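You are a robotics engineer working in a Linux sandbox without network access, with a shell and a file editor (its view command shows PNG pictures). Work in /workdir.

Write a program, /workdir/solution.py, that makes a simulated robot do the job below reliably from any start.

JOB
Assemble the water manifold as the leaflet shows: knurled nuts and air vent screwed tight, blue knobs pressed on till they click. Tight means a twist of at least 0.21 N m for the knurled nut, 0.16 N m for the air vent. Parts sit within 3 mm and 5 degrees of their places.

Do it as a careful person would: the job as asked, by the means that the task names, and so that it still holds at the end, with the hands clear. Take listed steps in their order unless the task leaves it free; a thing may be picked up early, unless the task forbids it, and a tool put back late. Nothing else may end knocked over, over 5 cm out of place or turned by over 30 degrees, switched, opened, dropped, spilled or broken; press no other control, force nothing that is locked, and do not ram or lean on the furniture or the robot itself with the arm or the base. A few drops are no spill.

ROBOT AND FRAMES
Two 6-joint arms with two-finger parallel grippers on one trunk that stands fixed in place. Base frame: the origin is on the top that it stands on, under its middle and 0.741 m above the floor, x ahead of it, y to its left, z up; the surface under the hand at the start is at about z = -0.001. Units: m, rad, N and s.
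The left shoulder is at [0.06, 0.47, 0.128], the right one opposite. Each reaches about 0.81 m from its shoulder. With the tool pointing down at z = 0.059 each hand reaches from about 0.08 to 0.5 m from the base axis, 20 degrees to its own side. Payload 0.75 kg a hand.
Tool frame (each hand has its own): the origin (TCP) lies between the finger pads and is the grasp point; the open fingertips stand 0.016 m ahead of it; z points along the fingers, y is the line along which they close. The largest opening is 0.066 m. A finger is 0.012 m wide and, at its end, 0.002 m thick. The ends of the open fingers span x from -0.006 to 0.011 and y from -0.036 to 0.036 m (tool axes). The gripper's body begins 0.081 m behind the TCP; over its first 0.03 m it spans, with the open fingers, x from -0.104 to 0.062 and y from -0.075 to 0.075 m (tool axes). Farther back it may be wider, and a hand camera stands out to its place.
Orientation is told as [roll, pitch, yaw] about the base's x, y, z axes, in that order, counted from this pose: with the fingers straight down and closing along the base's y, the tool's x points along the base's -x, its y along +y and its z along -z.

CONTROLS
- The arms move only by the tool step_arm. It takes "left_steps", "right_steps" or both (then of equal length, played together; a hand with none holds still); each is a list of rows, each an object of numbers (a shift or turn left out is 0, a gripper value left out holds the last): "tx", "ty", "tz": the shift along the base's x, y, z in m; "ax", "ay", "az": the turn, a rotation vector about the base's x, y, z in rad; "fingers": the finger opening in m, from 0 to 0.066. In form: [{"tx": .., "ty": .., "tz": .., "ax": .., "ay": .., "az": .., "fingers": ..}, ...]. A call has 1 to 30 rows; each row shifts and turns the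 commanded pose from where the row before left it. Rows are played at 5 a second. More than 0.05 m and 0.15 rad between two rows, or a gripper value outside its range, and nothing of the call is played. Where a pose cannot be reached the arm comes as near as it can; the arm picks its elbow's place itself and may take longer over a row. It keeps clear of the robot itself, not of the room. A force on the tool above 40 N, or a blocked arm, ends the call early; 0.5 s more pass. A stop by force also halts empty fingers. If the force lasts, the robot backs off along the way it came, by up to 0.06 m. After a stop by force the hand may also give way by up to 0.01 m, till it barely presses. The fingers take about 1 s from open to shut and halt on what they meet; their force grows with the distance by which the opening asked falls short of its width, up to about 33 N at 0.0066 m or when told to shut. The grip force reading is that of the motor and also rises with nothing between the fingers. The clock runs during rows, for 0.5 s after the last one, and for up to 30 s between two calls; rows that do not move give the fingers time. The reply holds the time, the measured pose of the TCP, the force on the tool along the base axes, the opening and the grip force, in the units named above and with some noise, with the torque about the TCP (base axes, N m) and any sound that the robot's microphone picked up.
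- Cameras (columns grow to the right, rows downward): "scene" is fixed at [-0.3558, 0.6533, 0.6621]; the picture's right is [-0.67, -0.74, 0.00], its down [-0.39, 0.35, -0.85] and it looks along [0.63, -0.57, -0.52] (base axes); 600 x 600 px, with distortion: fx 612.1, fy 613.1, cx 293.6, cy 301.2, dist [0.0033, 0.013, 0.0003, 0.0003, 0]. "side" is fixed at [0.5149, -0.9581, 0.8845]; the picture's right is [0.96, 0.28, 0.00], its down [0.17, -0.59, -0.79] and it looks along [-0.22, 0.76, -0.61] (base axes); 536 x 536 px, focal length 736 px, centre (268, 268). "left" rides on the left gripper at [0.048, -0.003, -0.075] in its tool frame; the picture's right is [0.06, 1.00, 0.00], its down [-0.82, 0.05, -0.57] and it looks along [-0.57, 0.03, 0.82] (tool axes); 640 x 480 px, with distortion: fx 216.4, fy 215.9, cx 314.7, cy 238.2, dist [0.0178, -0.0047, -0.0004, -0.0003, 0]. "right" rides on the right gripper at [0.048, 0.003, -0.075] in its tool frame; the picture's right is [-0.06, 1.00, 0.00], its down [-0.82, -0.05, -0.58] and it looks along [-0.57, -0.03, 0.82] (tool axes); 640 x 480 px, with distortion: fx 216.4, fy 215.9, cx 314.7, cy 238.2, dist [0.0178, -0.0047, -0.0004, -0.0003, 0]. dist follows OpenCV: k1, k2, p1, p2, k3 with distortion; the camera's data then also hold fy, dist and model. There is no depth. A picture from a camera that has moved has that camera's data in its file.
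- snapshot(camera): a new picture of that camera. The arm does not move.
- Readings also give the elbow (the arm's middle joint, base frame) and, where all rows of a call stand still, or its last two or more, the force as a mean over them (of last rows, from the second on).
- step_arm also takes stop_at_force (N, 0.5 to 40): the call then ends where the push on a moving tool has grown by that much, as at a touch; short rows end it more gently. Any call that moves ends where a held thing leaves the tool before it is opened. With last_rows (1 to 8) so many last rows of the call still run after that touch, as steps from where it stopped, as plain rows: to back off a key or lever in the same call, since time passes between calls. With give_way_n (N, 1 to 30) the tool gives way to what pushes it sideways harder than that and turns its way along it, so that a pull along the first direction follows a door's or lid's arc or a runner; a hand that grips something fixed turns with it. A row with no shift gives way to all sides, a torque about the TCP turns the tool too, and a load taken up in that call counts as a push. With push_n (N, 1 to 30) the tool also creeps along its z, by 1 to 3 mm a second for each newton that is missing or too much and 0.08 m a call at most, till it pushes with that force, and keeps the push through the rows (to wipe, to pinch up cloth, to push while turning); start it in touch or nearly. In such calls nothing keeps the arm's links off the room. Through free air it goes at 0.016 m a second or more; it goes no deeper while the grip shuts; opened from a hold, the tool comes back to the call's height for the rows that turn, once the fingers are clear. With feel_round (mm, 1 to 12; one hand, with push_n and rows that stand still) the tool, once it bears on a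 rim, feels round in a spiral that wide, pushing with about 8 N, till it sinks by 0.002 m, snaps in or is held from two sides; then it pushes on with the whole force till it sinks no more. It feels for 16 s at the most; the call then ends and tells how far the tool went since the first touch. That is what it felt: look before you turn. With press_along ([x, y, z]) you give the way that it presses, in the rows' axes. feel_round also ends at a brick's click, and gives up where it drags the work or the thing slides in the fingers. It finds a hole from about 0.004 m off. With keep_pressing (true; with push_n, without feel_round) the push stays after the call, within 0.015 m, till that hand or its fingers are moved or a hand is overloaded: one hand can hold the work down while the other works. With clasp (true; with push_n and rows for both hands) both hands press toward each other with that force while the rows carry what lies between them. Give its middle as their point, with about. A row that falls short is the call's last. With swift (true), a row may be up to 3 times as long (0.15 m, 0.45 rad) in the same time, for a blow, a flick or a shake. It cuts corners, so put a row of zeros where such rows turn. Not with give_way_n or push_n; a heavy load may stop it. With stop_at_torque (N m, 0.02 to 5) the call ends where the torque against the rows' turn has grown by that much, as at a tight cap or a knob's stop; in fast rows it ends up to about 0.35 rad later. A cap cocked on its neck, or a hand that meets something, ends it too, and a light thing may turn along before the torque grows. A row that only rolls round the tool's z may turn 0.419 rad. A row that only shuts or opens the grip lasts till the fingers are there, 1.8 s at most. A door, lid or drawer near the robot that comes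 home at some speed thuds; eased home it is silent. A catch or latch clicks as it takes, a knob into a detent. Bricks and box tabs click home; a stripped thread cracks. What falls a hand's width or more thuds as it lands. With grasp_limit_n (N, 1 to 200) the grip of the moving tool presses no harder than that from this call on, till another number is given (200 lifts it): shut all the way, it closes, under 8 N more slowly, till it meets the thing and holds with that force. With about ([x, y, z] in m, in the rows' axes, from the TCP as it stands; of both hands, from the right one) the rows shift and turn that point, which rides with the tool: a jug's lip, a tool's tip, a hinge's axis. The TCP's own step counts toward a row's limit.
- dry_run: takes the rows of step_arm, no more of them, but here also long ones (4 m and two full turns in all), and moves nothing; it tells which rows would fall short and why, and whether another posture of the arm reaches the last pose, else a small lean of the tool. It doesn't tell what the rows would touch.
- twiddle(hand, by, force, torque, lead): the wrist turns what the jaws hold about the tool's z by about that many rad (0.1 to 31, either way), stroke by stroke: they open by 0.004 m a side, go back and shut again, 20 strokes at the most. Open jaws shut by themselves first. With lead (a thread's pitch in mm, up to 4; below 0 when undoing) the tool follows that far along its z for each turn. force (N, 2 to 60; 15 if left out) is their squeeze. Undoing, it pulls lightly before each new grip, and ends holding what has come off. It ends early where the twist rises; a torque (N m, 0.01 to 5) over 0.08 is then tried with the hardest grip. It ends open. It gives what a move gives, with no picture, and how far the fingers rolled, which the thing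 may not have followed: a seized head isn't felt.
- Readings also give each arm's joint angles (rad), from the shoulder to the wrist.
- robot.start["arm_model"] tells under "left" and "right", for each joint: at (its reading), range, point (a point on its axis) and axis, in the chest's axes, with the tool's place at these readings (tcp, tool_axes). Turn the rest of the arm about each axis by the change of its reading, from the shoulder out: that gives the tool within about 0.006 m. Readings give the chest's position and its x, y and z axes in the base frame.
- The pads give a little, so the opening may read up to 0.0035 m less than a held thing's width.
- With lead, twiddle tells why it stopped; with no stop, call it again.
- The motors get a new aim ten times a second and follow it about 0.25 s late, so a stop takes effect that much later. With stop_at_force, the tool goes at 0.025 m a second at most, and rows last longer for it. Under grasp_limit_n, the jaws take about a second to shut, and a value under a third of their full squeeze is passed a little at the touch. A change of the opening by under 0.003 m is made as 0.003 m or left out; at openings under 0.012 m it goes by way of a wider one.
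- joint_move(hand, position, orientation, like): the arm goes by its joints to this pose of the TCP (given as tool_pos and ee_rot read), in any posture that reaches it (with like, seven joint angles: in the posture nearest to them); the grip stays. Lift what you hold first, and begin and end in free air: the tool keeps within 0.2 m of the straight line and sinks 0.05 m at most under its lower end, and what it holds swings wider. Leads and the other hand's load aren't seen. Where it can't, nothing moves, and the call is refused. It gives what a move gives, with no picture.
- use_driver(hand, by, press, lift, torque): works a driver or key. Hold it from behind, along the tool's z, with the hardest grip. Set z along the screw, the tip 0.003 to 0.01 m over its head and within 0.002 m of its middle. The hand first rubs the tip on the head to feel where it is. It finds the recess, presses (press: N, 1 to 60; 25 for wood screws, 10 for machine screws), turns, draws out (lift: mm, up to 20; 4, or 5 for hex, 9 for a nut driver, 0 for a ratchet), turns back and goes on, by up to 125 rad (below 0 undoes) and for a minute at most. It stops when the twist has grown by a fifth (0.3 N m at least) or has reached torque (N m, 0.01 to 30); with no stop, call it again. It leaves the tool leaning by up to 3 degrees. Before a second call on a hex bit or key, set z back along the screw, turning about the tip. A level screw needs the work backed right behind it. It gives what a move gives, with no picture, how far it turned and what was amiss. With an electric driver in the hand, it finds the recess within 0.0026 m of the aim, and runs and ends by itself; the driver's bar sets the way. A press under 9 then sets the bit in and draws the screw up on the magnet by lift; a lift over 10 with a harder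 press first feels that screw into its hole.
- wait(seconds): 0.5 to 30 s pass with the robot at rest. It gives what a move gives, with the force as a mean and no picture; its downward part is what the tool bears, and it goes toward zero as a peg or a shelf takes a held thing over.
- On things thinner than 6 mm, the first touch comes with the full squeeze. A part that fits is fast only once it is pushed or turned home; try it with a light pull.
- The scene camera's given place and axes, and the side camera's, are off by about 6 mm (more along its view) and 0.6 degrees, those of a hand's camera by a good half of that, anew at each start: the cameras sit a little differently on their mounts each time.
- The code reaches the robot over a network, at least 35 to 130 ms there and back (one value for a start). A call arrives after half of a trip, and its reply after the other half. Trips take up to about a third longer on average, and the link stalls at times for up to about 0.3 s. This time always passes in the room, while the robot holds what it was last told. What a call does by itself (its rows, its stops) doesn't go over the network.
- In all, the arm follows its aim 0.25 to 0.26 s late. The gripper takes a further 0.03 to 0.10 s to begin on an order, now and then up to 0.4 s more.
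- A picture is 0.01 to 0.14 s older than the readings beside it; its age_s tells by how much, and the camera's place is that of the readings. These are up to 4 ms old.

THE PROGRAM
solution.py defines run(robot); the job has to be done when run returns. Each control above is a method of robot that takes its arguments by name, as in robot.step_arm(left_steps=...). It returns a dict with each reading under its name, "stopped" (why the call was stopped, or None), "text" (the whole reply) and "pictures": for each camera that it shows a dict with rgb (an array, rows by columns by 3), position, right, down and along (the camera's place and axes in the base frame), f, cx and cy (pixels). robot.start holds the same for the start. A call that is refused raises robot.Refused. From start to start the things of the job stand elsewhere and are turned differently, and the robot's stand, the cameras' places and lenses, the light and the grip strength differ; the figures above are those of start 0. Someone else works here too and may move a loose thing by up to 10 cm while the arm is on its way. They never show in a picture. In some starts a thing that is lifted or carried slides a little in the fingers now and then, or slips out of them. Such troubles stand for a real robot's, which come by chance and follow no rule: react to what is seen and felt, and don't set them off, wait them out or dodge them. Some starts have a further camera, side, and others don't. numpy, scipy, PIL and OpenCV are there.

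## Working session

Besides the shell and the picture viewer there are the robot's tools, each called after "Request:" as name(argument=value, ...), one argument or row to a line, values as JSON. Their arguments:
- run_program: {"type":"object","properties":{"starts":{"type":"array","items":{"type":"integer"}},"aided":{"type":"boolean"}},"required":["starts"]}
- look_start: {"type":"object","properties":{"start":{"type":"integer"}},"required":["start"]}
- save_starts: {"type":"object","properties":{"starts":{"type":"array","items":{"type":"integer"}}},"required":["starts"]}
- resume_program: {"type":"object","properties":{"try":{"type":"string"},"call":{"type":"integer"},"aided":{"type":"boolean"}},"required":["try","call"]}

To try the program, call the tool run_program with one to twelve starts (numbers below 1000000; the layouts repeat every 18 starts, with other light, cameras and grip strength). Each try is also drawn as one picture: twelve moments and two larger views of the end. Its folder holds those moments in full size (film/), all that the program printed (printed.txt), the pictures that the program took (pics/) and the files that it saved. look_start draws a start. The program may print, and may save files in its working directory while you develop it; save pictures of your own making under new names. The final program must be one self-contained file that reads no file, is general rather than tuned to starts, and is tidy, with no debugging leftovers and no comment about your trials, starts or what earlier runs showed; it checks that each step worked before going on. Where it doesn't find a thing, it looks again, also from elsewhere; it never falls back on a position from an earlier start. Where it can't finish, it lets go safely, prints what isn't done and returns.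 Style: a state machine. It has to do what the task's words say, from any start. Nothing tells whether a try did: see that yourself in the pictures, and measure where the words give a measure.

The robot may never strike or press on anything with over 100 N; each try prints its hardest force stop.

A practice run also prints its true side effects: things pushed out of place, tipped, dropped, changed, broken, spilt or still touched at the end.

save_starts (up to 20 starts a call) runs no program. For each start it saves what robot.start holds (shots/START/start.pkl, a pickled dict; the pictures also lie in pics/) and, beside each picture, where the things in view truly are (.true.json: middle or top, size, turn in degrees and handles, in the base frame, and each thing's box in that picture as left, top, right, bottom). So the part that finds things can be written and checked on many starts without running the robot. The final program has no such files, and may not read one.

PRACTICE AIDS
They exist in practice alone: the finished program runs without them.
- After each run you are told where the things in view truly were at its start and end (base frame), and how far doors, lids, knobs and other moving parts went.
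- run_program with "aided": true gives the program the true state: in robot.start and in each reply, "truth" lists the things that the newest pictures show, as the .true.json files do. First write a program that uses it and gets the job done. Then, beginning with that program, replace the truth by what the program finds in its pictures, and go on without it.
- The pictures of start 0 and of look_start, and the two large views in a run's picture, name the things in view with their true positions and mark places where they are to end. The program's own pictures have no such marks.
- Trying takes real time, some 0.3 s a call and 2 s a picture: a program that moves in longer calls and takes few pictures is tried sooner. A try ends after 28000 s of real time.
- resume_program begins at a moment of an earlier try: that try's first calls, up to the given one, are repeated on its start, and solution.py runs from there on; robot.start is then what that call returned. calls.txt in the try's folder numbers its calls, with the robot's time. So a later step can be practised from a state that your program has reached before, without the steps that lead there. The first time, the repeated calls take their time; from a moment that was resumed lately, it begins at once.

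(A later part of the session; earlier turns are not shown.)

Request:
run_program(
  starts=[1030,1031,1032,1033,1034,1035,1036,1037,1038,1039,1040,1041],
)

```text
start 1030: the program ran to its end; ended at 1269 s after 623 calls; force stops 0; side effects: none; picture: runs/032_start1030/film.png
truly, at the start (base frame, m): valve insert middle [0.104, 0.095, 0.023], turned 1.0 degrees; valve insert middle [0.139, 0.183, 0.031], turned -140.0 degrees; valve insert middle [0.231, 0.214, 0.031], turned -11.0 degrees; valve insert middle [0.381, 0.09, 0.031], turned -46.0 degrees; knurled nut middle [0.31, 0.205, 0.016], turned 19.0 degrees; valve knob middle [0.374, -0.258, 0.017], turned -8.0 degrees; knurled nut middle [0.434, 0.045, 0.013], turned -158.0 degrees; valve knob middle [0.158, -0.255, 0.016], turned -117.0 degrees; knurled nut middle [0.358, 0.218, 0.016], turned -82.0 degrees; valve knob middle [0.446, -0.193, 0.017], turned -135.0 degrees; knurled nut middle [0.384, -0.026, 0.016], turned 122.0 degrees; valve knob middle [0.319, 0.101, 0.017], turned 135.0 degrees; air vent middle [0.295, -0.266, 0.023], turned 164.0 degrees; manifold bar middle [0.217, -0.05, 0.04], turned -82.0 degrees; water manifold board middle [0.287, -0.039, 0.008], turned -82.0 degrees; water manifold leaflet middle [0.566, 0.24, 0.132], turned -84.0 degrees
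truly, at the end (base frame, m): valve insert middle [0.228, -0.129, 0.081], turned 152.0 degrees; valve insert middle [0.213, -0.011, 0.081], turned -45.0 degrees; valve insert middle [0.205, 0.049, 0.081], turned 48.0 degrees; valve insert middle [0.22, -0.069, 0.081], turned 111.0 degrees; knurled nut middle [0.205, 0.049, 0.072], turned 42.0 degrees; valve knob middle [0.22, -0.069, 0.101], turned -29.0 degrees; knurled nut middle [0.228, -0.129, 0.072], turned 67.0 degrees; valve knob middle [0.213, -0.011, 0.101], turned 85.0 degrees; knurled nut middle [0.213, -0.01, 0.072], turned -38.0 degrees; valve knob middle [0.228, -0.129, 0.101], turned -130.0 degrees; knurled nut middle [0.22, -0.07, 0.072], turned -158.0 degrees; valve knob middle [0.205, 0.049, 0.101], turned -168.0 degrees; air vent middle [0.234, -0.185, 0.086], turned -157.0 degrees; water manifold leaflet middle [0.566, 0.24, 0.132], turned -84.0 degrees; folded teal t-shirt middle [0.596, -0.46, 0.035], turned 98.0 degrees; folded teal t-shirt middle [0.594, -0.455, 0.014], turned 97.0 degrees
knurled nut: twisted with 0.41 N m
knurled nut: twisted with 0.38 N m
knurled nut: twisted with 0.42 N m
knurled nut: twisted with 0.39 N m
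air vent: twisted with 0.33 N m
The manifold is assembled.

start 1031: the program ran to its end; ended at 1177 s after 618 calls; force stops 0; side effects: none; picture: runs/032_start1031/film.png
truly, at the start (base frame, m): valve insert middle [0.18, 0.317, 0.016], turned 38.0 degrees; valve insert middle [0.209, 0.257, 0.024], turned 122.0 degrees; valve insert middle [0.302, 0.319, 0.024], turned -90.0 degrees; valve insert middle [0.371, 0.126, 0.024], turned -132.0 degrees; knurled nut middle [0.392, 0.301, 0.01], turned 17.0 degrees; valve knob middle [0.259, -0.142, 0.011], turned 71.0 degrees; knurled nut middle [0.466, 0.184, 0.01], turned 36.0 degrees; valve knob middle [0.34, -0.181, 0.011], turned -90.0 degrees; knurled nut middle [0.506, 0.069, 0.006], turned -9.0 degrees; valve knob middle [0.361, 0.025, 0.011], turned -75.0 degrees; knurled nut middle [0.476, -0.087, 0.01], turned 52.0 degrees; valve knob middle [0.44, 0.085, 0.011], turned 93.0 degrees; air vent middle [0.425, -0.182, 0.028], turned -90.0 degrees; manifold bar middle [0.271, 0.063, 0.034], turned -90.0 degrees; water manifold board middle [0.341, 0.064, 0.002], turned -90.0 degrees; teal t-shirt middle [0.627, -0.112, 0.025], its own corners (two of the hem, then the upper outer ends) [[0.707, -0.108, -0.005], [0.634, -0.116, -0.005], [0.579, -0.013, -0.005], [0.682, -0.189, -0.005]], the middle of its top edge [0.544, -0.089, -0.001], 20% lying open
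truly, at the end (base frame, m): valve insert middle [0.273, 0.102, 0.075], turned 100.0 degrees; valve insert middle [0.274, 0.162, 0.075], turned 172.0 degrees; valve insert middle [0.272, -0.019, 0.075], turned -83.0 degrees; knurled nut middle [0.273, 0.162, 0.065], turned 39.0 degrees; valve knob middle [0.274, 0.162, 0.095], turned -168.0 degrees; knurled nut middle [0.272, 0.042, 0.065], turned 91.0 degrees; valve knob middle [0.272, -0.019, 0.095], turned -146.0 degrees; knurled nut middle [0.273, 0.102, 0.065], turned -108.0 degrees; valve knob middle [0.273, 0.041, 0.095], turned -9.0 degrees; knurled nut middle [0.272, -0.018, 0.065], turned -121.0 degrees; valve knob middle [0.273, 0.102, 0.095], turned 67.0 degrees; air vent middle [0.272, -0.074, 0.08], turned -119.0 degrees; folded teal t-shirt middle [0.589, -0.396, 0.029], turned 90.0 degrees; folded teal t-shirt middle [0.588, -0.39, 0.008], turned 89.0 degrees; linen tray middle [0.589, -0.393, 0.0], turned 90.0 degrees; manifold bar middle [0.273, 0.061, 0.034], turned -90.0 degrees
knurled nut: twisted with 0.47 N m
knurled nut: twisted with 0.40 N m
pick: the left arm did not get through (stopped in row 7 (left hand): the held thing left the tool; the commanded pose is now the measured one)
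knurled nut: twisted with 0.40 N m
knurled nut: twisted with 0.39 N m
air vent: twisted with 0.34 N m
The manifold is assembled.

start 1032: the program ran to its end; ended at 1387 s after 713 calls; force stops 0; side effects: none; picture: runs/032_start1032/film.png
truly, at the start (base frame, m): valve insert middle [0.236, 0.239, 0.021], turned -33.0 degrees; valve insert middle [0.098, 0.225, -0.001], turned -88.0 degrees; valve insert middle [0.239, 0.162, 0.021], turned -10.0 degrees; valve insert middle [0.446, 0.077, 0.021], turned 62.0 degrees; knurled nut middle [0.319, 0.223, 0.006], turned 60.0 degrees; valve knob middle [0.215, -0.241, 0.008], turned -120.0 degrees; knurled nut middle [0.35, 0.094, 0.006], turned 167.0 degrees; valve knob middle [0.363, -0.267, 0.008], turned 148.0 degrees; knurled nut middle [0.46, 0.224, 0.003], turned -70.0 degrees; valve knob middle [0.345, -0.12, 0.008], turned -112.0 degrees; knurled nut middle [0.392, 0.188, 0.006], turned -98.0 degrees; valve knob middle [0.378, 0.042, 0.008], turned -178.0 degrees; air vent middle [0.071, -0.157, 0.005], turned 2.0 degrees; manifold bar middle [0.239, -0.024, 0.03], turned -88.0 degrees; water manifold board middle [0.309, -0.021, -0.002], turned -88.0 degrees; water manifold leaflet middle [0.62, 0.223, 0.123], turned -88.0 degrees
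truly, at the end (base frame, m): valve insert middle [0.24, 0.019, 0.072], turned 28.0 degrees; valve insert middle [0.238, 0.078, 0.072], turned 93.0 degrees; valve insert middle [0.243, -0.101, 0.072], turned 144.0 degrees; valve insert middle [0.242, -0.041, 0.072], turned -59.0 degrees; knurled nut middle [0.238, 0.079, 0.062], turned 102.0 degrees; valve knob middle [0.24, 0.019, 0.092], turned -132.0 degrees; knurled nut middle [0.241, -0.041, 0.062], turned -108.0 degrees; valve knob middle [0.242, -0.041, 0.092], turned 124.0 degrees; knurled nut middle [0.243, -0.101, 0.062], turned -18.0 degrees; valve knob middle [0.243, -0.101, 0.092], turned -103.0 degrees; knurled nut middle [0.24, 0.019, 0.062], turned -58.0 degrees; valve knob middle [0.238, 0.078, 0.092], turned -116.0 degrees; air vent middle [0.245, -0.157, 0.077], turned 154.0 degrees; folded teal t-shirt middle [0.576, -0.469, 0.026], turned 93.0 degrees; folded teal t-shirt middle [0.574, -0.464, 0.004], turned 91.0 degrees; linen tray middle [0.575, -0.466, -0.004], turned 92.0 degrees
knurled nut: twisted with 0.38 N m
pick: the fingers missed the knurled nut
knurled nut: twisted with 0.39 N m
knurled nut: twisted with 0.38 N m
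put_on: the knurled nut does not line up
knurled nut: twisted with 0.40 N m
air vent: twisted with 0.33 N m
The manifold is assembled.

start 1033: the program ran to its end; ended at 1094 s after 604 calls; force stops 0; side effects: none; picture: runs/032_start1033/film.png
truly, at the start (base frame, m): valve insert middle [0.119, 0.224, 0.031], turned -143.0 degrees; valve insert middle [0.1, 0.167, 0.023], turned 86.0 degrees; valve insert middle [0.181, 0.192, 0.031], turned -170.0 degrees; valve insert middle [0.377, 0.131, 0.031], turned 113.0 degrees; knurled nut middle [0.292, 0.241, 0.016], turned -87.0 degrees; valve knob middle [0.259, -0.257, 0.017], turned 66.0 degrees; knurled nut middle [0.313, 0.025, 0.016], turned -121.0 degrees; valve knob middle [0.126, -0.235, 0.016], turned 62.0 degrees; knurled nut middle [0.362, 0.245, 0.016], turned -87.0 degrees; valve knob middle [0.285, 0.083, 0.017], turned 21.0 degrees; knurled nut middle [0.372, -0.158, 0.016], turned -61.0 degrees; valve knob middle [0.311, 0.16, 0.017], turned 2.0 degrees; air vent middle [0.319, -0.234, 0.023], turned 166.0 degrees; manifold bar middle [0.2, -0.01, 0.04], turned -87.0 degrees; water manifold board middle [0.269, -0.005, 0.008], turned -87.0 degrees; water manifold leaflet middle [0.531, 0.266, 0.133], turned -85.0 degrees
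truly, at the end (base frame, m): valve insert middle [0.196, 0.09, 0.081], turned -67.0 degrees; valve insert middle [0.198, 0.03, 0.081], turned 164.0 degrees; valve insert middle [0.204, -0.088, 0.081], turned 61.0 degrees; valve insert middle [0.201, -0.029, 0.081], turned 171.0 degrees; knurled nut middle [0.195, 0.091, 0.072], turned -47.0 degrees; valve knob middle [0.201, -0.029, 0.101], turned 44.0 degrees; knurled nut middle [0.201, -0.029, 0.072], turned -45.0 degrees; valve knob middle [0.198, 0.03, 0.101], turned -120.0 degrees; knurled nut middle [0.198, 0.031, 0.072], turned -51.0 degrees; valve knob middle [0.204, -0.088, 0.101], turned 92.0 degrees; knurled nut middle [0.203, -0.089, 0.072], turned -109.0 degrees; valve knob middle [0.196, 0.09, 0.101], turned 52.0 degrees; air vent middle [0.206, -0.145, 0.087], turned -164.0 degrees; water manifold leaflet middle [0.531, 0.266, 0.133], turned -85.0 degrees; folded teal t-shirt middle [0.543, -0.45, 0.035], turned 94.0 degrees; folded teal t-shirt middle [0.541, -0.444, 0.014], turned 92.0 degrees
knurled nut: twisted with 0.42 N m
knurled nut: twisted with 0.39 N m
knurled nut: twisted with 0.41 N m
knurled nut: twisted with 0.45 N m
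air vent: twisted with 0.32 N m
The manifold is assembled.

start 1034: the program ran to its end; ended at 1221 s after 637 calls; force stops 0; side effects: none; picture: runs/032_start1034/film.png
truly, at the start (base frame, m): valve insert middle [0.377, 0.233, 0.03], turned -115.0 degrees; valve insert middle [0.224, 0.218, 0.03], turned -130.0 degrees; valve insert middle [0.327, 0.264, 0.03], turned -103.0 degrees; valve insert middle [0.314, 0.208, 0.03], turned -103.0 degrees; knurled nut middle [0.442, 0.235, 0.015], turned 144.0 degrees; valve knob middle [0.092, -0.198, 0.013], turned -60.0 degrees; knurled nut middle [0.432, 0.046, 0.015], turned -116.0 degrees; valve knob middle [0.174, -0.211, 0.016], turned -136.0 degrees; knurled nut middle [0.517, 0.22, 0.013], turned -48.0 degrees; valve knob middle [0.419, -0.152, 0.016], turned 20.0 degrees; knurled nut middle [0.357, -0.019, 0.015], turned 134.0 degrees; valve knob middle [0.386, 0.12, 0.016], turned 77.0 degrees; air vent middle [0.262, -0.222, 0.022], turned 163.0 degrees; manifold bar middle [0.239, 0.022, 0.039], turned -103.0 degrees; water manifold board middle [0.308, 0.007, 0.007], turned -103.0 degrees; water manifold leaflet middle [0.653, 0.13, 0.131], turned -102.0 degrees
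truly, at the end (base frame, m): valve insert middle [0.236, 0.002, 0.08], turned -94.0 degrees; valve insert middle [0.264, 0.119, 0.08], turned -90.0 degrees; valve insert middle [0.25, 0.06, 0.08], turned -84.0 degrees; valve insert middle [0.221, -0.055, 0.08], turned -80.0 degrees; knurled nut middle [0.249, 0.061, 0.071], turned 150.0 degrees; valve knob middle [0.221, -0.055, 0.1], turned 151.0 degrees; knurled nut middle [0.235, 0.002, 0.071], turned 143.0 degrees; valve knob middle [0.25, 0.06, 0.1], turned 63.0 degrees; knurled nut middle [0.264, 0.119, 0.071], turned 125.0 degrees; valve knob middle [0.236, 0.002, 0.1], turned -63.0 degrees; knurled nut middle [0.221, -0.056, 0.071], turned 52.0 degrees; valve knob middle [0.264, 0.119, 0.1], turned 95.0 degrees; air vent middle [0.208, -0.11, 0.085], turned -169.0 degrees; folded teal t-shirt middle [0.446, -0.496, 0.034], turned 77.0 degrees; folded teal t-shirt middle [0.446, -0.491, 0.013], turned 76.0 degrees; linen tray middle [0.446, -0.493, 0.005], turned 77.0 degrees
knurled nut: twisted with 0.41 N m
knurled nut: twisted with 0.46 N m
knurled nut: twisted with 0.41 N m
knurled nut: twisted with 0.38 N m
air vent: twisted with 0.33 N m
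The manifold is assembled.

start 1035: the program ran to its end; ended at 1206 s after 649 calls; force stops 0; side effects: none; picture: runs/032_start1035/film.png
truly, at the start (base frame, m): valve insert middle [0.087, 0.207, 0.028], turned 66.0 degrees; valve insert middle [0.079, 0.159, 0.02], turned -113.0 degrees; valve insert middle [0.211, 0.23, 0.028], turned 40.0 degrees; valve insert middle [0.202, 0.163, 0.028], turned -81.0 degrees; knurled nut middle [0.273, 0.204, 0.013], turned -81.0 degrees; valve knob middle [0.24, -0.279, 0.015], turned -81.0 degrees; knurled nut middle [0.245, 0.153, 0.013], turned -171.0 degrees; valve knob middle [0.35, -0.274, 0.015], turned -36.0 degrees; knurled nut middle [0.34, 0.213, 0.013], turned -129.0 degrees; valve knob middle [0.459, -0.186, 0.013], turned 59.0 degrees; knurled nut middle [0.36, 0.063, 0.013], turned 51.0 degrees; valve knob middle [0.327, 0.154, 0.015], turned -170.0 degrees; air vent middle [0.457, -0.261, 0.02], turned -71.0 degrees; manifold bar middle [0.205, -0.038, 0.037], turned -81.0 degrees; water manifold board middle [0.274, -0.025, 0.005], turned -81.0 degrees; water manifold leaflet middle [0.54, 0.245, 0.13], turned -81.0 degrees
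truly, at the end (base frame, m): valve insert middle [0.189, 0.062, 0.078], turned 163.0 degrees; valve insert middle [0.21, -0.056, 0.078], turned -138.0 degrees; valve insert middle [0.199, 0.003, 0.078], turned 107.0 degrees; valve insert middle [0.22, -0.115, 0.078], turned -132.0 degrees; knurled nut middle [0.189, 0.062, 0.069], turned -18.0 degrees; valve knob middle [0.199, 0.003, 0.099], turned -85.0 degrees; knurled nut middle [0.219, -0.115, 0.069], turned 74.0 degrees; valve knob middle [0.21, -0.056, 0.099], turned -50.0 degrees; knurled nut middle [0.199, 0.003, 0.069], turned -74.0 degrees; valve knob middle [0.22, -0.115, 0.099], turned 88.0 degrees; knurled nut middle [0.209, -0.056, 0.069], turned 21.0 degrees; valve knob middle [0.189, 0.062, 0.099], turned -101.0 degrees; air vent middle [0.229, -0.17, 0.084], turned -177.0 degrees; water manifold leaflet middle [0.54, 0.245, 0.13], turned -81.0 degrees; folded teal t-shirt middle [0.595, -0.436, 0.032], turned 100.0 degrees; folded teal t-shirt middle [0.593, -0.431, 0.011], turned 99.0 degrees
knurled nut: twisted with 0.40 N m
knurled nut: twisted with 0.42 N m
knurled nut: twisted with 0.38 N m
knurled nut: twisted with 0.42 N m
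air vent: twisted with 0.34 N m
The manifold is assembled.

start 1036: the program ran to its end; ended at 1165 s after 605 calls; force stops 0; side effects: none; picture: runs/032_start1036/film.png
truly, at the start (base frame, m): valve insert middle [0.081, 0.2, 0.001], turned -38.0 degrees; valve insert middle [0.148, 0.262, 0.022], turned 96.0 degrees; valve insert middle [0.24, 0.329, 0.022], turned -87.0 degrees; valve insert middle [0.313, 0.094, 0.022], turned -109.0 degrees; knurled nut middle [0.303, 0.31, 0.008], turned -123.0 degrees; valve knob middle [0.141, -0.052, 0.007], turned -173.0 degrees; knurled nut middle [0.447, -0.05, 0.008], turned -89.0 degrees; valve knob middle [0.231, -0.124, 0.009], turned -43.0 degrees; knurled nut middle [0.385, 0.326, 0.008], turned -87.0 degrees; valve knob middle [0.445, -0.107, 0.009], turned -17.0 degrees; knurled nut middle [0.301, 0.216, 0.008], turned -140.0 degrees; valve knob middle [0.339, -0.008, 0.009], turned 36.0 degrees; air vent middle [0.163, -0.182, 0.015], turned -124.0 degrees; manifold bar middle [0.222, 0.072, 0.032], turned -87.0 degrees; water manifold board middle [0.292, 0.076, 0.0], turned -87.0 degrees; teal t-shirt middle [0.588, -0.084, 0.023], its own corners (two of the hem, then the upper outer ends) [[0.666, -0.075, -0.007], [0.595, -0.087, -0.007], [0.534, 0.012, -0.007], [0.646, -0.158, -0.007]], the middle of its top edge [0.503, -0.065, -0.003], 20% lying open
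truly, at the end (base frame, m): valve insert middle [0.219, 0.171, 0.073], turned 13.0 degrees; valve insert middle [0.224, 0.051, 0.073], turned -170.0 degrees; valve insert middle [0.222, 0.111, 0.073], turned -51.0 degrees; valve insert middle [0.227, -0.009, 0.073], turned -50.0 degrees; knurled nut middle [0.219, 0.171, 0.064], turned -96.0 degrees; valve knob middle [0.224, 0.051, 0.093], turned -20.0 degrees; knurled nut middle [0.227, -0.009, 0.064], turned 12.0 degrees; valve knob middle [0.222, 0.111, 0.093], turned 140.0 degrees; knurled nut middle [0.221, 0.111, 0.064], turned -33.0 degrees; valve knob middle [0.227, -0.009, 0.093], turned -77.0 degrees; knurled nut middle [0.224, 0.051, 0.064], turned 49.0 degrees; valve knob middle [0.219, 0.171, 0.093], turned 18.0 degrees; air vent middle [0.229, -0.065, 0.078], turned 180.0 degrees; water manifold leaflet middle [0.57, 0.334, 0.124], turned -80.0 degrees; folded teal t-shirt middle [0.565, -0.369, 0.027], turned 94.0 degrees; folded teal t-shirt middle [0.563, -0.363, 0.006], turned 92.0 degrees
knurled nut: twisted with 0.45 N m
knurled nut: twisted with 0.44 N m
knurled nut: twisted with 0.39 N m
knurled nut: twisted with 0.39 N m
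air vent: twisted with 0.32 N m
The manifold is assembled.

start 1037: the program ran to its end; ended at 1419 s after 736 calls; force stops 0; side effects: none; picture: runs/032_start1037/film.png
truly, at the start (base frame, m): valve insert middle [0.141, 0.209, 0.026], turned -132.0 degrees; valve insert middle [0.014, 0.178, 0.004], turned -40.0 degrees; valve insert middle [0.07, 0.048, 0.018], turned 91.0 degrees; valve insert middle [0.379, 0.084, 0.026], turned 123.0 degrees; knurled nut middle [0.266, 0.207, 0.011], turned 12.0 degrees; valve knob middle [0.121, -0.286, 0.013], turned -44.0 degrees; knurled nut middle [0.39, -0.095, 0.01], turned -106.0 degrees; valve knob middle [0.239, -0.264, 0.013], turned -26.0 degrees; knurled nut middle [0.385, 0.22, 0.009], turned 20.0 degrees; valve knob middle [0.283, -0.199, 0.013], turned 136.0 degrees; knurled nut middle [0.324, -0.048, 0.011], turned -14.0 degrees; valve knob middle [0.259, -0.013, 0.013], turned -115.0 degrees; air vent middle [0.432, -0.237, 0.01], turned -166.0 degrees; water manifold leaflet middle [0.523, 0.229, 0.128], turned -89.0 degrees; water manifold board middle [0.234, -0.03, 0.003], turned -89.0 degrees; manifold bar middle [0.164, -0.033, 0.035], turned -89.0 degrees
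truly, at the end (base frame, m): valve insert middle [0.163, 0.005, 0.076], turned -87.0 degrees; valve insert middle [0.163, 0.065, 0.076], turned -20.0 degrees; valve insert middle [0.163, -0.114, 0.076], turned 66.0 degrees; knurled nut middle [0.163, 0.065, 0.067], turned 38.0 degrees; valve knob middle [0.163, 0.005, 0.097], turned -162.0 degrees; knurled nut middle [0.163, 0.005, 0.067], turned 6.0 degrees; valve knob middle [0.163, -0.114, 0.097], turned 35.0 degrees; knurled nut middle [0.163, -0.055, 0.067], turned -76.0 degrees; valve knob middle [0.163, -0.055, 0.097], turned 66.0 degrees; knurled nut middle [0.163, -0.115, 0.067], turned -84.0 degrees; valve knob middle [0.163, 0.065, 0.097], turned -144.0 degrees; air vent middle [0.163, -0.171, 0.082], turned -154.0 degrees; folded teal t-shirt middle [0.496, -0.482, 0.03], turned 92.0 degrees; folded teal t-shirt middle [0.494, -0.477, 0.009], turned 91.0 degrees; linen tray middle [0.495, -0.479, 0.001], turned 91.0 degrees; water manifold leaflet middle [0.523, 0.229, 0.128], turned -89.0 degrees
knurled nut: twisted with 0.38 N m
pick: the right arm did not get through (stopped in row 6 (right hand): the held thing left the tool; the commanded pose is now the measured one)
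knurled nut: twisted with 0.39 N m
knurled nut: twisted with 0.39 N m
pick: the fingers missed the knurled nut
knurled nut: twisted with 0.39 N m
air vent: twisted with 0.39 N m
The manifold is assembled.

start 1038: the program ran to its end; ended at 1173 s after 607 calls; force stops 0; side effects: none; picture: runs/032_start1038/film.png
truly, at the start (base frame, m): valve insert middle [0.044, 0.15, 0.026], turned 153.0 degrees; valve insert middle [-0.034, 0.244, 0.004], turned -83.0 degrees; valve insert middle [0.122, 0.306, 0.026], turned -78.0 degrees; valve insert middle [0.24, 0.084, 0.026], turned -166.0 degrees; knurled nut middle [0.215, 0.304, 0.011], turned 54.0 degrees; valve knob middle [0.194, -0.136, 0.013], turned -95.0 degrees; knurled nut middle [0.28, 0.174, 0.011], turned 14.0 degrees; valve knob middle [0.086, -0.127, 0.009], turned 37.0 degrees; knurled nut middle [0.265, 0.326, 0.011], turned -78.0 degrees; valve knob middle [0.275, -0.056, 0.013], turned 158.0 degrees; knurled nut middle [0.253, 0.026, 0.011], turned 88.0 degrees; valve knob middle [0.309, 0.075, 0.013], turned 86.0 degrees; air vent middle [0.347, -0.157, 0.03], turned -78.0 degrees; water manifold leaflet middle [0.467, 0.305, 0.128], turned -78.0 degrees; manifold bar middle [0.145, 0.05, 0.035], turned -78.0 degrees; water manifold board middle [0.213, 0.065, 0.003], turned -78.0 degrees
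truly, at the end (base frame, m): valve insert middle [0.162, -0.03, 0.076], turned -74.0 degrees; valve insert middle [0.125, 0.146, 0.076], turned 105.0 degrees; valve insert middle [0.149, 0.029, 0.076], turned -6.0 degrees; valve insert middle [0.137, 0.088, 0.076], turned -98.0 degrees; knurled nut middle [0.125, 0.147, 0.067], turned 77.0 degrees; valve knob middle [0.149, 0.029, 0.097], turned -42.0 degrees; knurled nut middle [0.149, 0.029, 0.067], turned 69.0 degrees; valve knob middle [0.137, 0.088, 0.097], turned -56.0 degrees; knurled nut middle [0.137, 0.088, 0.067], turned -8.0 degrees; valve knob middle [0.162, -0.03, 0.097], turned 178.0 degrees; knurled nut middle [0.161, -0.029, 0.067], turned -28.0 degrees; valve knob middle [0.125, 0.146, 0.097], turned 152.0 degrees; air vent middle [0.173, -0.084, 0.082], turned -104.0 degrees; water manifold leaflet middle [0.467, 0.305, 0.128], turned -78.0 degrees; folded teal t-shirt middle [0.552, -0.332, 0.03], turned 103.0 degrees; folded teal t-shirt middle [0.55, -0.327, 0.009], turned 101.0 degrees
knurled nut: twisted with 0.38 N m
approach: the knurled nut is not where it was
knurled nut: twisted with 0.45 N m
knurled nut: twisted with 0.38 N m
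knurled nut: twisted with 0.38 N m
air vent: twisted with 0.32 N m
The manifold is assembled.

start 1039: the program ran to its end; ended at 1209 s after 587 calls; force stops 0; side effects: none; picture: runs/032_start1039/film.png
truly, at the start (base frame, m): valve insert middle [0.112, 0.233, 0.002], turned 136.0 degrees; valve insert middle [0.245, 0.181, 0.024], turned -37.0 degrees; valve insert middle [0.223, 0.224, 0.024], turned 83.0 degrees; valve insert middle [0.357, 0.005, 0.024], turned 52.0 degrees; knurled nut middle [0.34, 0.227, 0.009], turned -163.0 degrees; valve knob middle [0.173, -0.201, 0.011], turned 136.0 degrees; knurled nut middle [0.366, -0.084, 0.009], turned -143.0 degrees; valve knob middle [0.319, -0.25, 0.011], turned -90.0 degrees; knurled nut middle [0.42, 0.241, 0.009], turned -90.0 degrees; valve knob middle [0.344, 0.12, 0.011], turned 47.0 degrees; knurled nut middle [0.419, 0.039, 0.009], turned 128.0 degrees; valve knob middle [0.424, -0.111, 0.011], turned -176.0 degrees; air vent middle [0.435, -0.255, 0.016], turned -53.0 degrees; manifold bar middle [0.247, -0.007, 0.033], turned -90.0 degrees; water manifold board middle [0.317, -0.005, 0.001], turned -90.0 degrees; water manifold leaflet middle [0.588, 0.196, 0.126], turned -89.0 degrees
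truly, at the end (base frame, m): valve insert middle [0.248, -0.087, 0.074], turned 43.0 degrees; valve insert middle [0.248, 0.032, 0.074], turned 22.0 degrees; valve insert middle [0.248, 0.092, 0.074], turned 136.0 degrees; valve insert middle [0.248, -0.028, 0.074], turned -16.0 degrees; knurled nut middle [0.248, 0.093, 0.065], turned -131.0 degrees; valve knob middle [0.248, 0.092, 0.095], turned -97.0 degrees; knurled nut middle [0.248, -0.087, 0.065], turned 125.0 degrees; valve knob middle [0.248, -0.028, 0.095], turned -134.0 degrees; knurled nut middle [0.248, 0.033, 0.065], turned -39.0 degrees; valve knob middle [0.248, 0.032, 0.095], turned 90.0 degrees; knurled nut middle [0.248, -0.027, 0.065], turned 32.0 degrees; valve knob middle [0.248, -0.087, 0.095], turned 158.0 degrees; air vent middle [0.248, -0.143, 0.08], turned 171.0 degrees; folded teal t-shirt middle [0.57, -0.461, 0.028], turned 91.0 degrees; folded teal t-shirt middle [0.569, -0.456, 0.007], turned 90.0 degrees; linen tray middle [0.57, -0.458, -0.001], turned 90.0 degrees
check: the valve insert is not on its port
knurled nut: twisted with 0.41 N m
knurled nut: twisted with 0.40 N m
knurled nut: twisted with 0.39 N m
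knurled nut: twisted with 0.40 N m
air vent: twisted with 0.33 N m
The manifold is assembled.

start 1040: the program ran to its end; ended at 1286 s after 667 calls; force stops 0; side effects: none; picture: runs/032_start1040/film.png
truly, at the start (base frame, m): valve insert middle [0.106, 0.237, 0.029], turned -80.0 degrees; valve insert middle [0.048, 0.175, 0.007], turned -67.0 degrees; valve insert middle [0.203, 0.244, 0.029], turned 162.0 degrees; valve insert middle [0.314, 0.234, 0.029], turned 87.0 degrees; knurled nut middle [0.281, 0.27, 0.014], turned -78.0 degrees; valve knob middle [0.234, -0.208, 0.016], turned -84.0 degrees; knurled nut middle [0.37, -0.055, 0.014], turned 73.0 degrees; valve knob middle [0.347, -0.217, 0.016], turned -78.0 degrees; knurled nut middle [0.37, 0.301, 0.014], turned 87.0 degrees; valve knob middle [0.364, 0.04, 0.016], turned 97.0 degrees; knurled nut middle [0.353, 0.184, 0.014], turned 175.0 degrees; valve knob middle [0.345, 0.111, 0.016], turned -25.0 degrees; air vent middle [0.437, -0.176, 0.021], turned -79.0 degrees; water manifold leaflet middle [0.536, 0.3, 0.131], turned -71.0 degrees; manifold bar middle [0.229, 0.008, 0.038], turned -78.0 degrees; water manifold board middle [0.297, 0.023, 0.006], turned -78.0 degrees
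truly, at the end (base frame, m): valve insert middle [0.223, 0.047, 0.08], turned 4.0 degrees; valve insert middle [0.21, 0.106, 0.08], turned 50.0 degrees; valve insert middle [0.235, -0.012, 0.08], turned -138.0 degrees; valve insert middle [0.248, -0.069, 0.08], turned 101.0 degrees; knurled nut middle [0.21, 0.106, 0.07], turned -34.0 degrees; valve knob middle [0.248, -0.069, 0.1], turned -75.0 degrees; knurled nut middle [0.248, -0.07, 0.07], turned 32.0 degrees; valve knob middle [0.235, -0.012, 0.1], turned -95.0 degrees; knurled nut middle [0.235, -0.011, 0.07], turned 133.0 degrees; valve knob middle [0.223, 0.047, 0.1], turned 132.0 degrees; knurled nut middle [0.222, 0.047, 0.07], turned -134.0 degrees; valve knob middle [0.21, 0.106, 0.1], turned 22.0 degrees; air vent middle [0.259, -0.125, 0.085], turned -166.0 degrees; water manifold leaflet middle [0.536, 0.3, 0.131], turned -71.0 degrees; folded teal t-shirt middle [0.635, -0.375, 0.034], turned 103.0 degrees
knurled nut: twisted with 0.38 N m
knurled nut: twisted with 0.42 N m
pick: the fingers missed the knurled nut
knurled nut: twisted with 0.43 N m
knurled nut: twisted with 0.42 N m
air vent: twisted with 0.33 N m
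The manifold is assembled.

start 1041: the program ran to its end; ended at 1339 s after 694 calls; force stops 0; side effects: none; picture: runs/032_start1041/film.png
truly, at the start (base frame, m): valve insert middle [0.036, 0.072, 0.004], turned 78.0 degrees; valve insert middle [0.112, 0.161, 0.026], turned -140.0 degrees; valve insert middle [0.223, 0.165, 0.026], turned -103.0 degrees; valve insert middle [0.302, 0.062, 0.026], turned 36.0 degrees; knurled nut middle [0.294, 0.139, 0.011], turned -103.0 degrees; valve knob middle [0.031, -0.301, 0.013], turned 175.0 degrees; knurled nut middle [0.313, -0.014, 0.011], turned 24.0 degrees; valve knob middle [0.178, -0.341, 0.013], turned -74.0 degrees; knurled nut middle [0.362, 0.123, 0.011], turned -103.0 degrees; valve knob middle [0.309, -0.344, 0.011], turned -147.0 degrees; knurled nut middle [0.408, 0.076, 0.008], turned -177.0 degrees; valve knob middle [0.267, -0.173, 0.013], turned -142.0 degrees; air vent middle [0.235, -0.35, 0.03], turned -103.0 degrees; teal t-shirt middle [0.448, -0.326, 0.027], its own corners (two of the hem, then the upper outer ends) [[0.526, -0.339, -0.003], [0.454, -0.331, -0.003], [0.421, -0.219, -0.004], [0.484, -0.413, -0.004]], the middle of its top edge [0.371, -0.285, 0.0], 20% lying open; folded teal t-shirt middle [0.349, -0.594, 0.03], turned 78.0 degrees; folded teal t-shirt middle [0.349, -0.589, 0.009], turned 76.0 degrees
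truly, at the end (base frame, m): valve insert middle [0.147, -0.039, 0.076], turned 74.0 degrees; valve insert middle [0.161, 0.019, 0.076], turned -86.0 degrees; valve insert middle [0.12, -0.155, 0.076], turned -66.0 degrees; valve insert middle [0.133, -0.097, 0.076], turned -49.0 degrees; knurled nut middle [0.161, 0.02, 0.067], turned -85.0 degrees; valve knob middle [0.161, 0.019, 0.097], turned 96.0 degrees; knurled nut middle [0.133, -0.097, 0.067], turned -55.0 degrees; valve knob middle [0.133, -0.097, 0.097], turned -137.0 degrees; knurled nut middle [0.147, -0.039, 0.067], turned -56.0 degrees; valve knob middle [0.147, -0.039, 0.097], turned -153.0 degrees; knurled nut middle [0.12, -0.156, 0.067], turned 48.0 degrees; valve knob middle [0.12, -0.155, 0.097], turned 152.0 degrees; air vent middle [0.107, -0.21, 0.082], turned -139.0 degrees; folded teal t-shirt middle [0.349, -0.594, 0.03], turned 78.0 degrees; teal t-shirt middle [0.448, -0.326, 0.027], its own corners (two of the hem, then the upper outer ends) [[0.526, -0.339, -0.003], [0.454, -0.331, -0.003], [0.421, -0.219, -0.004], [0.484, -0.413, -0.004]], the middle of its top edge [0.371, -0.285, 0.0], 20% lying open; folded teal t-shirt middle [0.349, -0.589, 0.009], turned 76.0 degrees
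knurled nut: twisted with 0.40 N m
knurled nut: twisted with 0.40 N m
knurled nut: twisted with 0.40 N m
knurled nut: twisted with 0.40 N m
air vent: twisted with 0.33 N m
pick: the fingers missed the valve knob
The manifold is assembled.
```

View /workdir/runs/032_start1031/film.png

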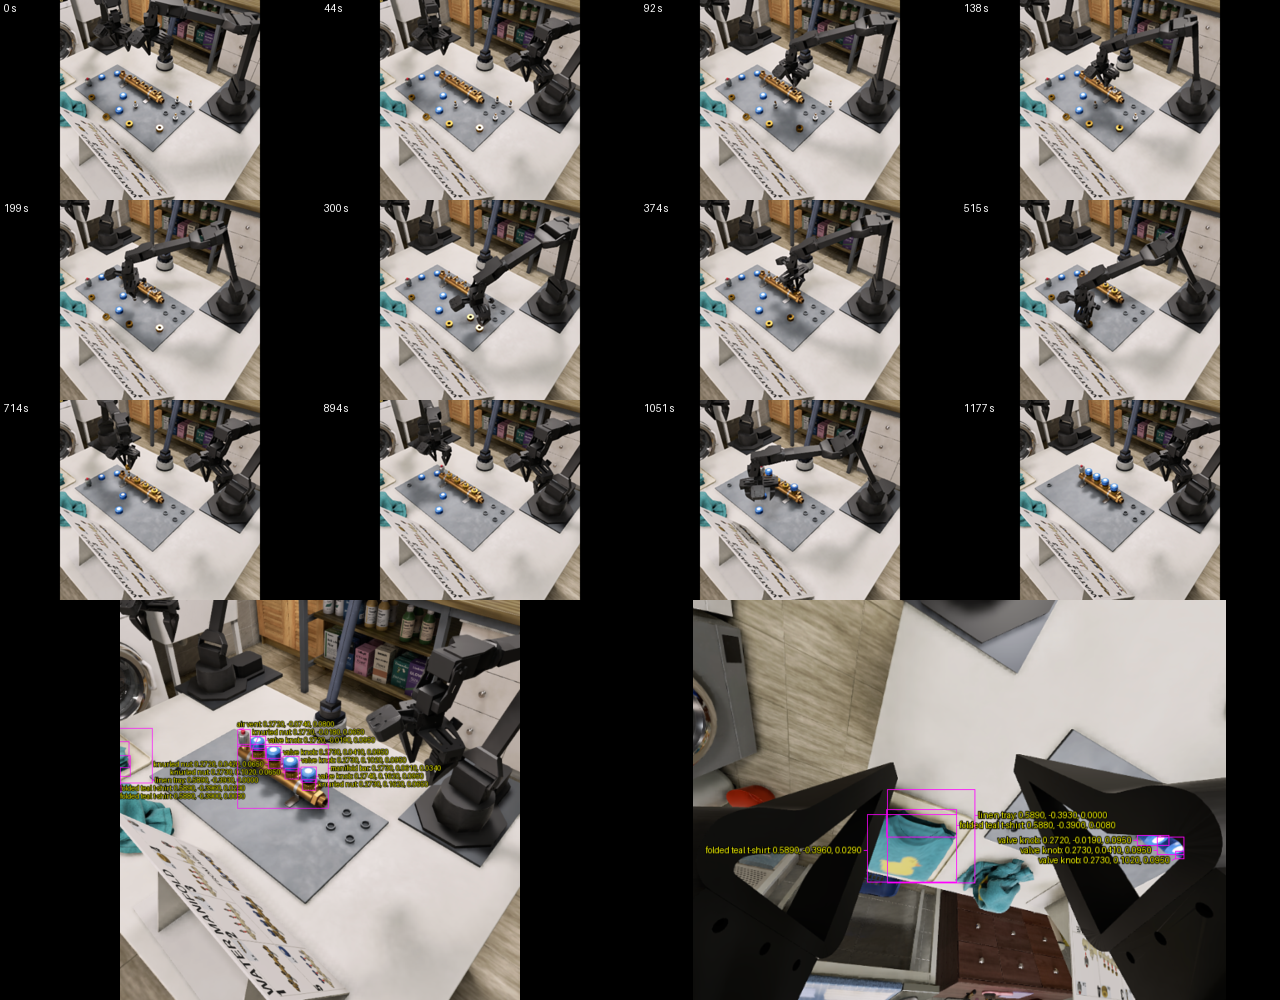

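View /workdir/runs/032_start1037/film.png

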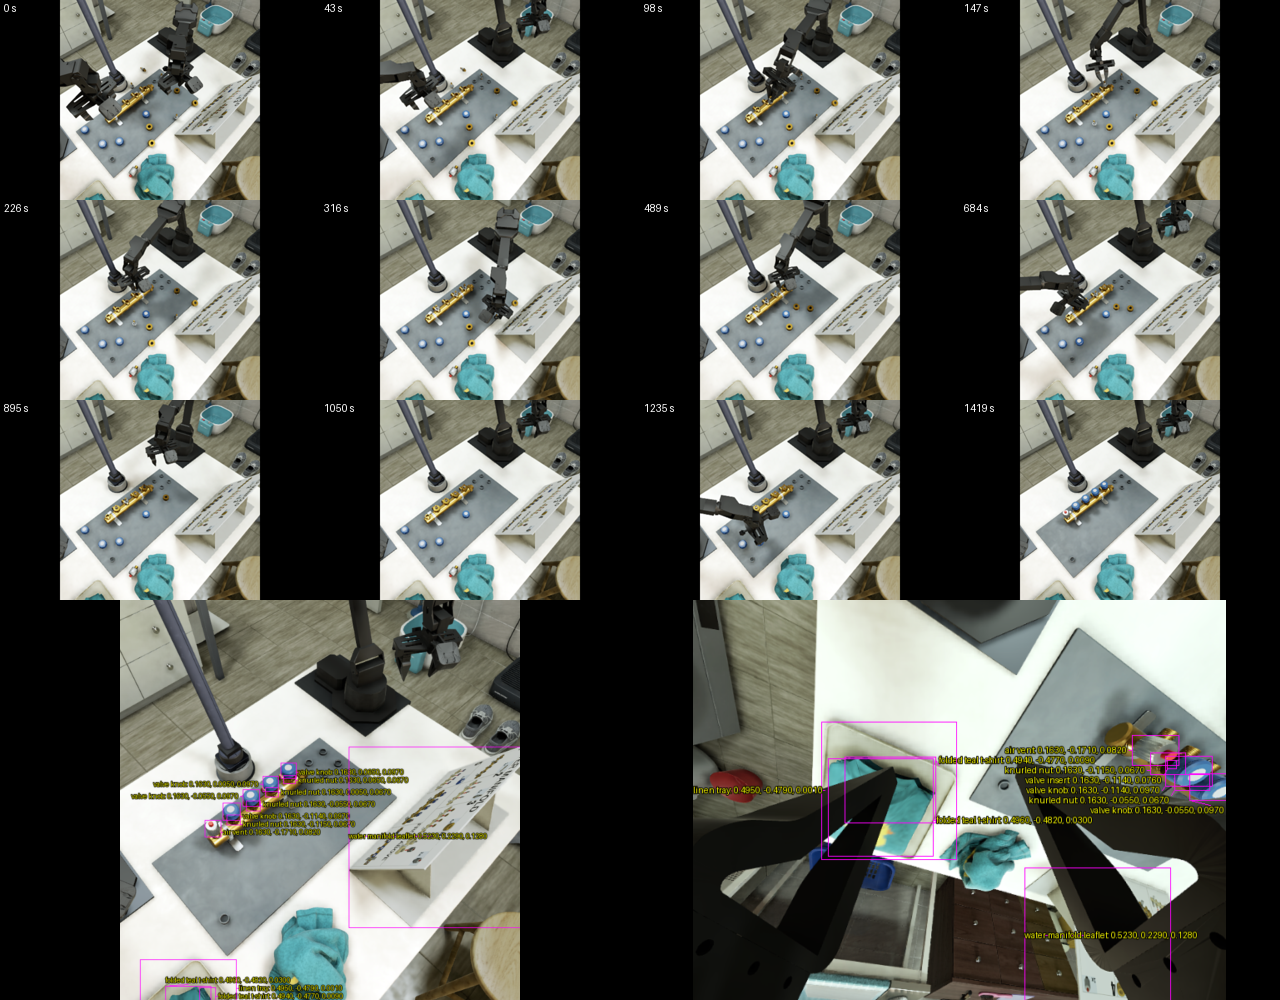

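```bash
cd /workdir; ls runs/032_start1039 runs/032_start1039/pics | head -70; head -c 1500 runs/032_start1039/calls.txt; cat mont.py
```

```text
runs/032_start1039:
calls.txt
film
film.png
pics
printed.txt
solution.py

runs/032_start1039/pics:
000_left.json
000_left.png
000_right.json
000_right.png
000_scene.json
000_scene.png
000_side.json
000_side.png
006_right.json
006_right.png
012_left.json
012_left.png
014_left.json
014_left.png
017_left.json
017_left.png
019_left.json
019_left.png
025_right.json
025_right.png
027_right.json
027_right.png
030_right.json
030_right.png
037_left.json
037_left.png
050_left.json
050_left.png
053_left.json
053_left.png
065_left.json
065_left.png
068_left.json
068_left.png
071_left.json
071_left.png
073_left.json
073_left.png
076_left.json
076_left.png
081_right.json
081_right.png
083_right.json
083_right.png
085_right.json
085_right.png
089_right.json
089_right.png
101_right.json
101_right.png
113_right.json
113_right.png
130_right.json
130_right.png
136_left.json
136_left.png
147_left.json
147_left.png
158_left.json
158_left.png
162_left.json
1 0.8 s joint_move
2 4.8 s step_arm
3 5.6 s joint_move
4 7.4 s step_arm
5 7.5 s snapshot
6 13.0 s step_arm
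7 13.8 s joint_move
8 18.8 s step_arm
9 18.9 s snapshot
10 23.4 s step_arm
11 23.5 s snapshot
12 26.4 s step_arm
13 26.5 s snapshot
14 29.5 s step_arm
15 29.6 s snapshot
16 36.1 s step_arm
17 37.0 s joint_move
18 43.3 s step_arm
19 43.3 s snapshot
20 45.5 s step_arm
21 45.6 s snapshot
22 48.6 s step_arm
23 48.7 s snapshot
24 66.9 s step_arm
25 67.8 s joint_move
26 74.4 s step_arm
27 78.2 s step_arm
28 78.3 s snapshot
29 80.7 s step_arm
30 81.9 s step_arm
31 83.3 s step_arm
32 84.5 s step_arm
33 85.5 s step_arm
34 86.5 s step_arm
35 88.5 s step_arm
36 95.2 s step_arm
37 100.0 s step_arm
38 100.1 s snapshot
39 101.4 s step_arm
40 101.5 s snapshot
41 102.9 s step_arm
42 104.7 s step_arm
43 112.1 s step_arm
44 112.9 s joint_move
45 113.9 s step_arm
46 115.5 s step_arm
47 116.9 s step_arm
48 123.7 s step_arm
49 127.8 s step_arm
50 127.9 s snapshot
51 131.3 s step_arm
52 131.4 s snapshot
53 132.4 s joint_move
54 135.2 s step_arm
55 135.2 s snapshot
56 138.1 s step_arm
57 138.2 s snapshot
58 141.4 s step_arm
59 141.5 s snapshot
60 147.0 s step_arm
61 148.0 s joint_move
62 153.8 s step_arm
63 153.9 s snapshot
64 156.1 s step_arm
65 156.1 s snapshot
66 159.3 s step_arm
67 159.4 s snapshot
68 175.9 s step_arm
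69 181.9 s step_arm
70 182.0 s snapshot
71 184.8 s step_arm
72 186.0 s step_arm
73 187.4 s step_arm
74 188.6 s step_arm
75 189.6 s step_arm
76 190.8 s step_arm
77 192.8 s ste#!/usr/bin/env python3
"""mont.py out cols scale [crop=x0,y0,x1,y1] files...  -> labelled montage"""
import sys,cv2,numpy as np,os
def montage(ims,cols,labels=None):
    h=max(i.shape[0] for i in ims); w=max(i.shape[1] for i in ims)
    rows=(len(ims)+cols-1)//cols
    out=np.zeros((rows*h,cols*w,3),np.uint8)
    for k,i in enumerate(ims):
        y,x=k//cols*h,k%cols*w
        out[y:y+i.shape[0],x:x+i.shape[1]]=i
        if labels:
            cv2.putText(out,labels[k],(x+3,y+13),0,0.45,(0,0,0),3); cv2.putText(out,labels[k],(x+3,y+13),0,0.45,(0,255,255),1)
    return out
if __name__=='__main__':
    out,cols,sc=sys.argv[1],int(sys.argv[2]),float(sys.argv[3]); fs=sys.argv[4:]; crop=None
    if fs[0].startswith('crop='): crop=list(map(int,fs[0][5:].split(','))); fs=fs[1:]
    ims=[]
    for f in fs:
        i=cv2.imread(f)
        if crop: i=i[crop[1]:crop[3],crop[0]:crop[2]]
        ims.append(cv2.resize(i,None,fx=sc,fy=sc,interpolation=cv2.INTER_CUBIC if sc>1 else cv2.INTER_AREA))
    cv2.imwrite(out,montage(ims,cols,[os.path.basename(f)[:-4] for f in fs]))
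```

```bash
cd /workdir && d=runs/032_start1039/pics; python3 mont.py v/m1039.jpg 3 0.8 $d/037_left.png $d/050_left.png $d/053_left.png $d/065_left.png $d/068_left.png $d/071_left.png $d/073_left.png $d/089_right.png $d/101_right.png
```

```text
(no output)
```

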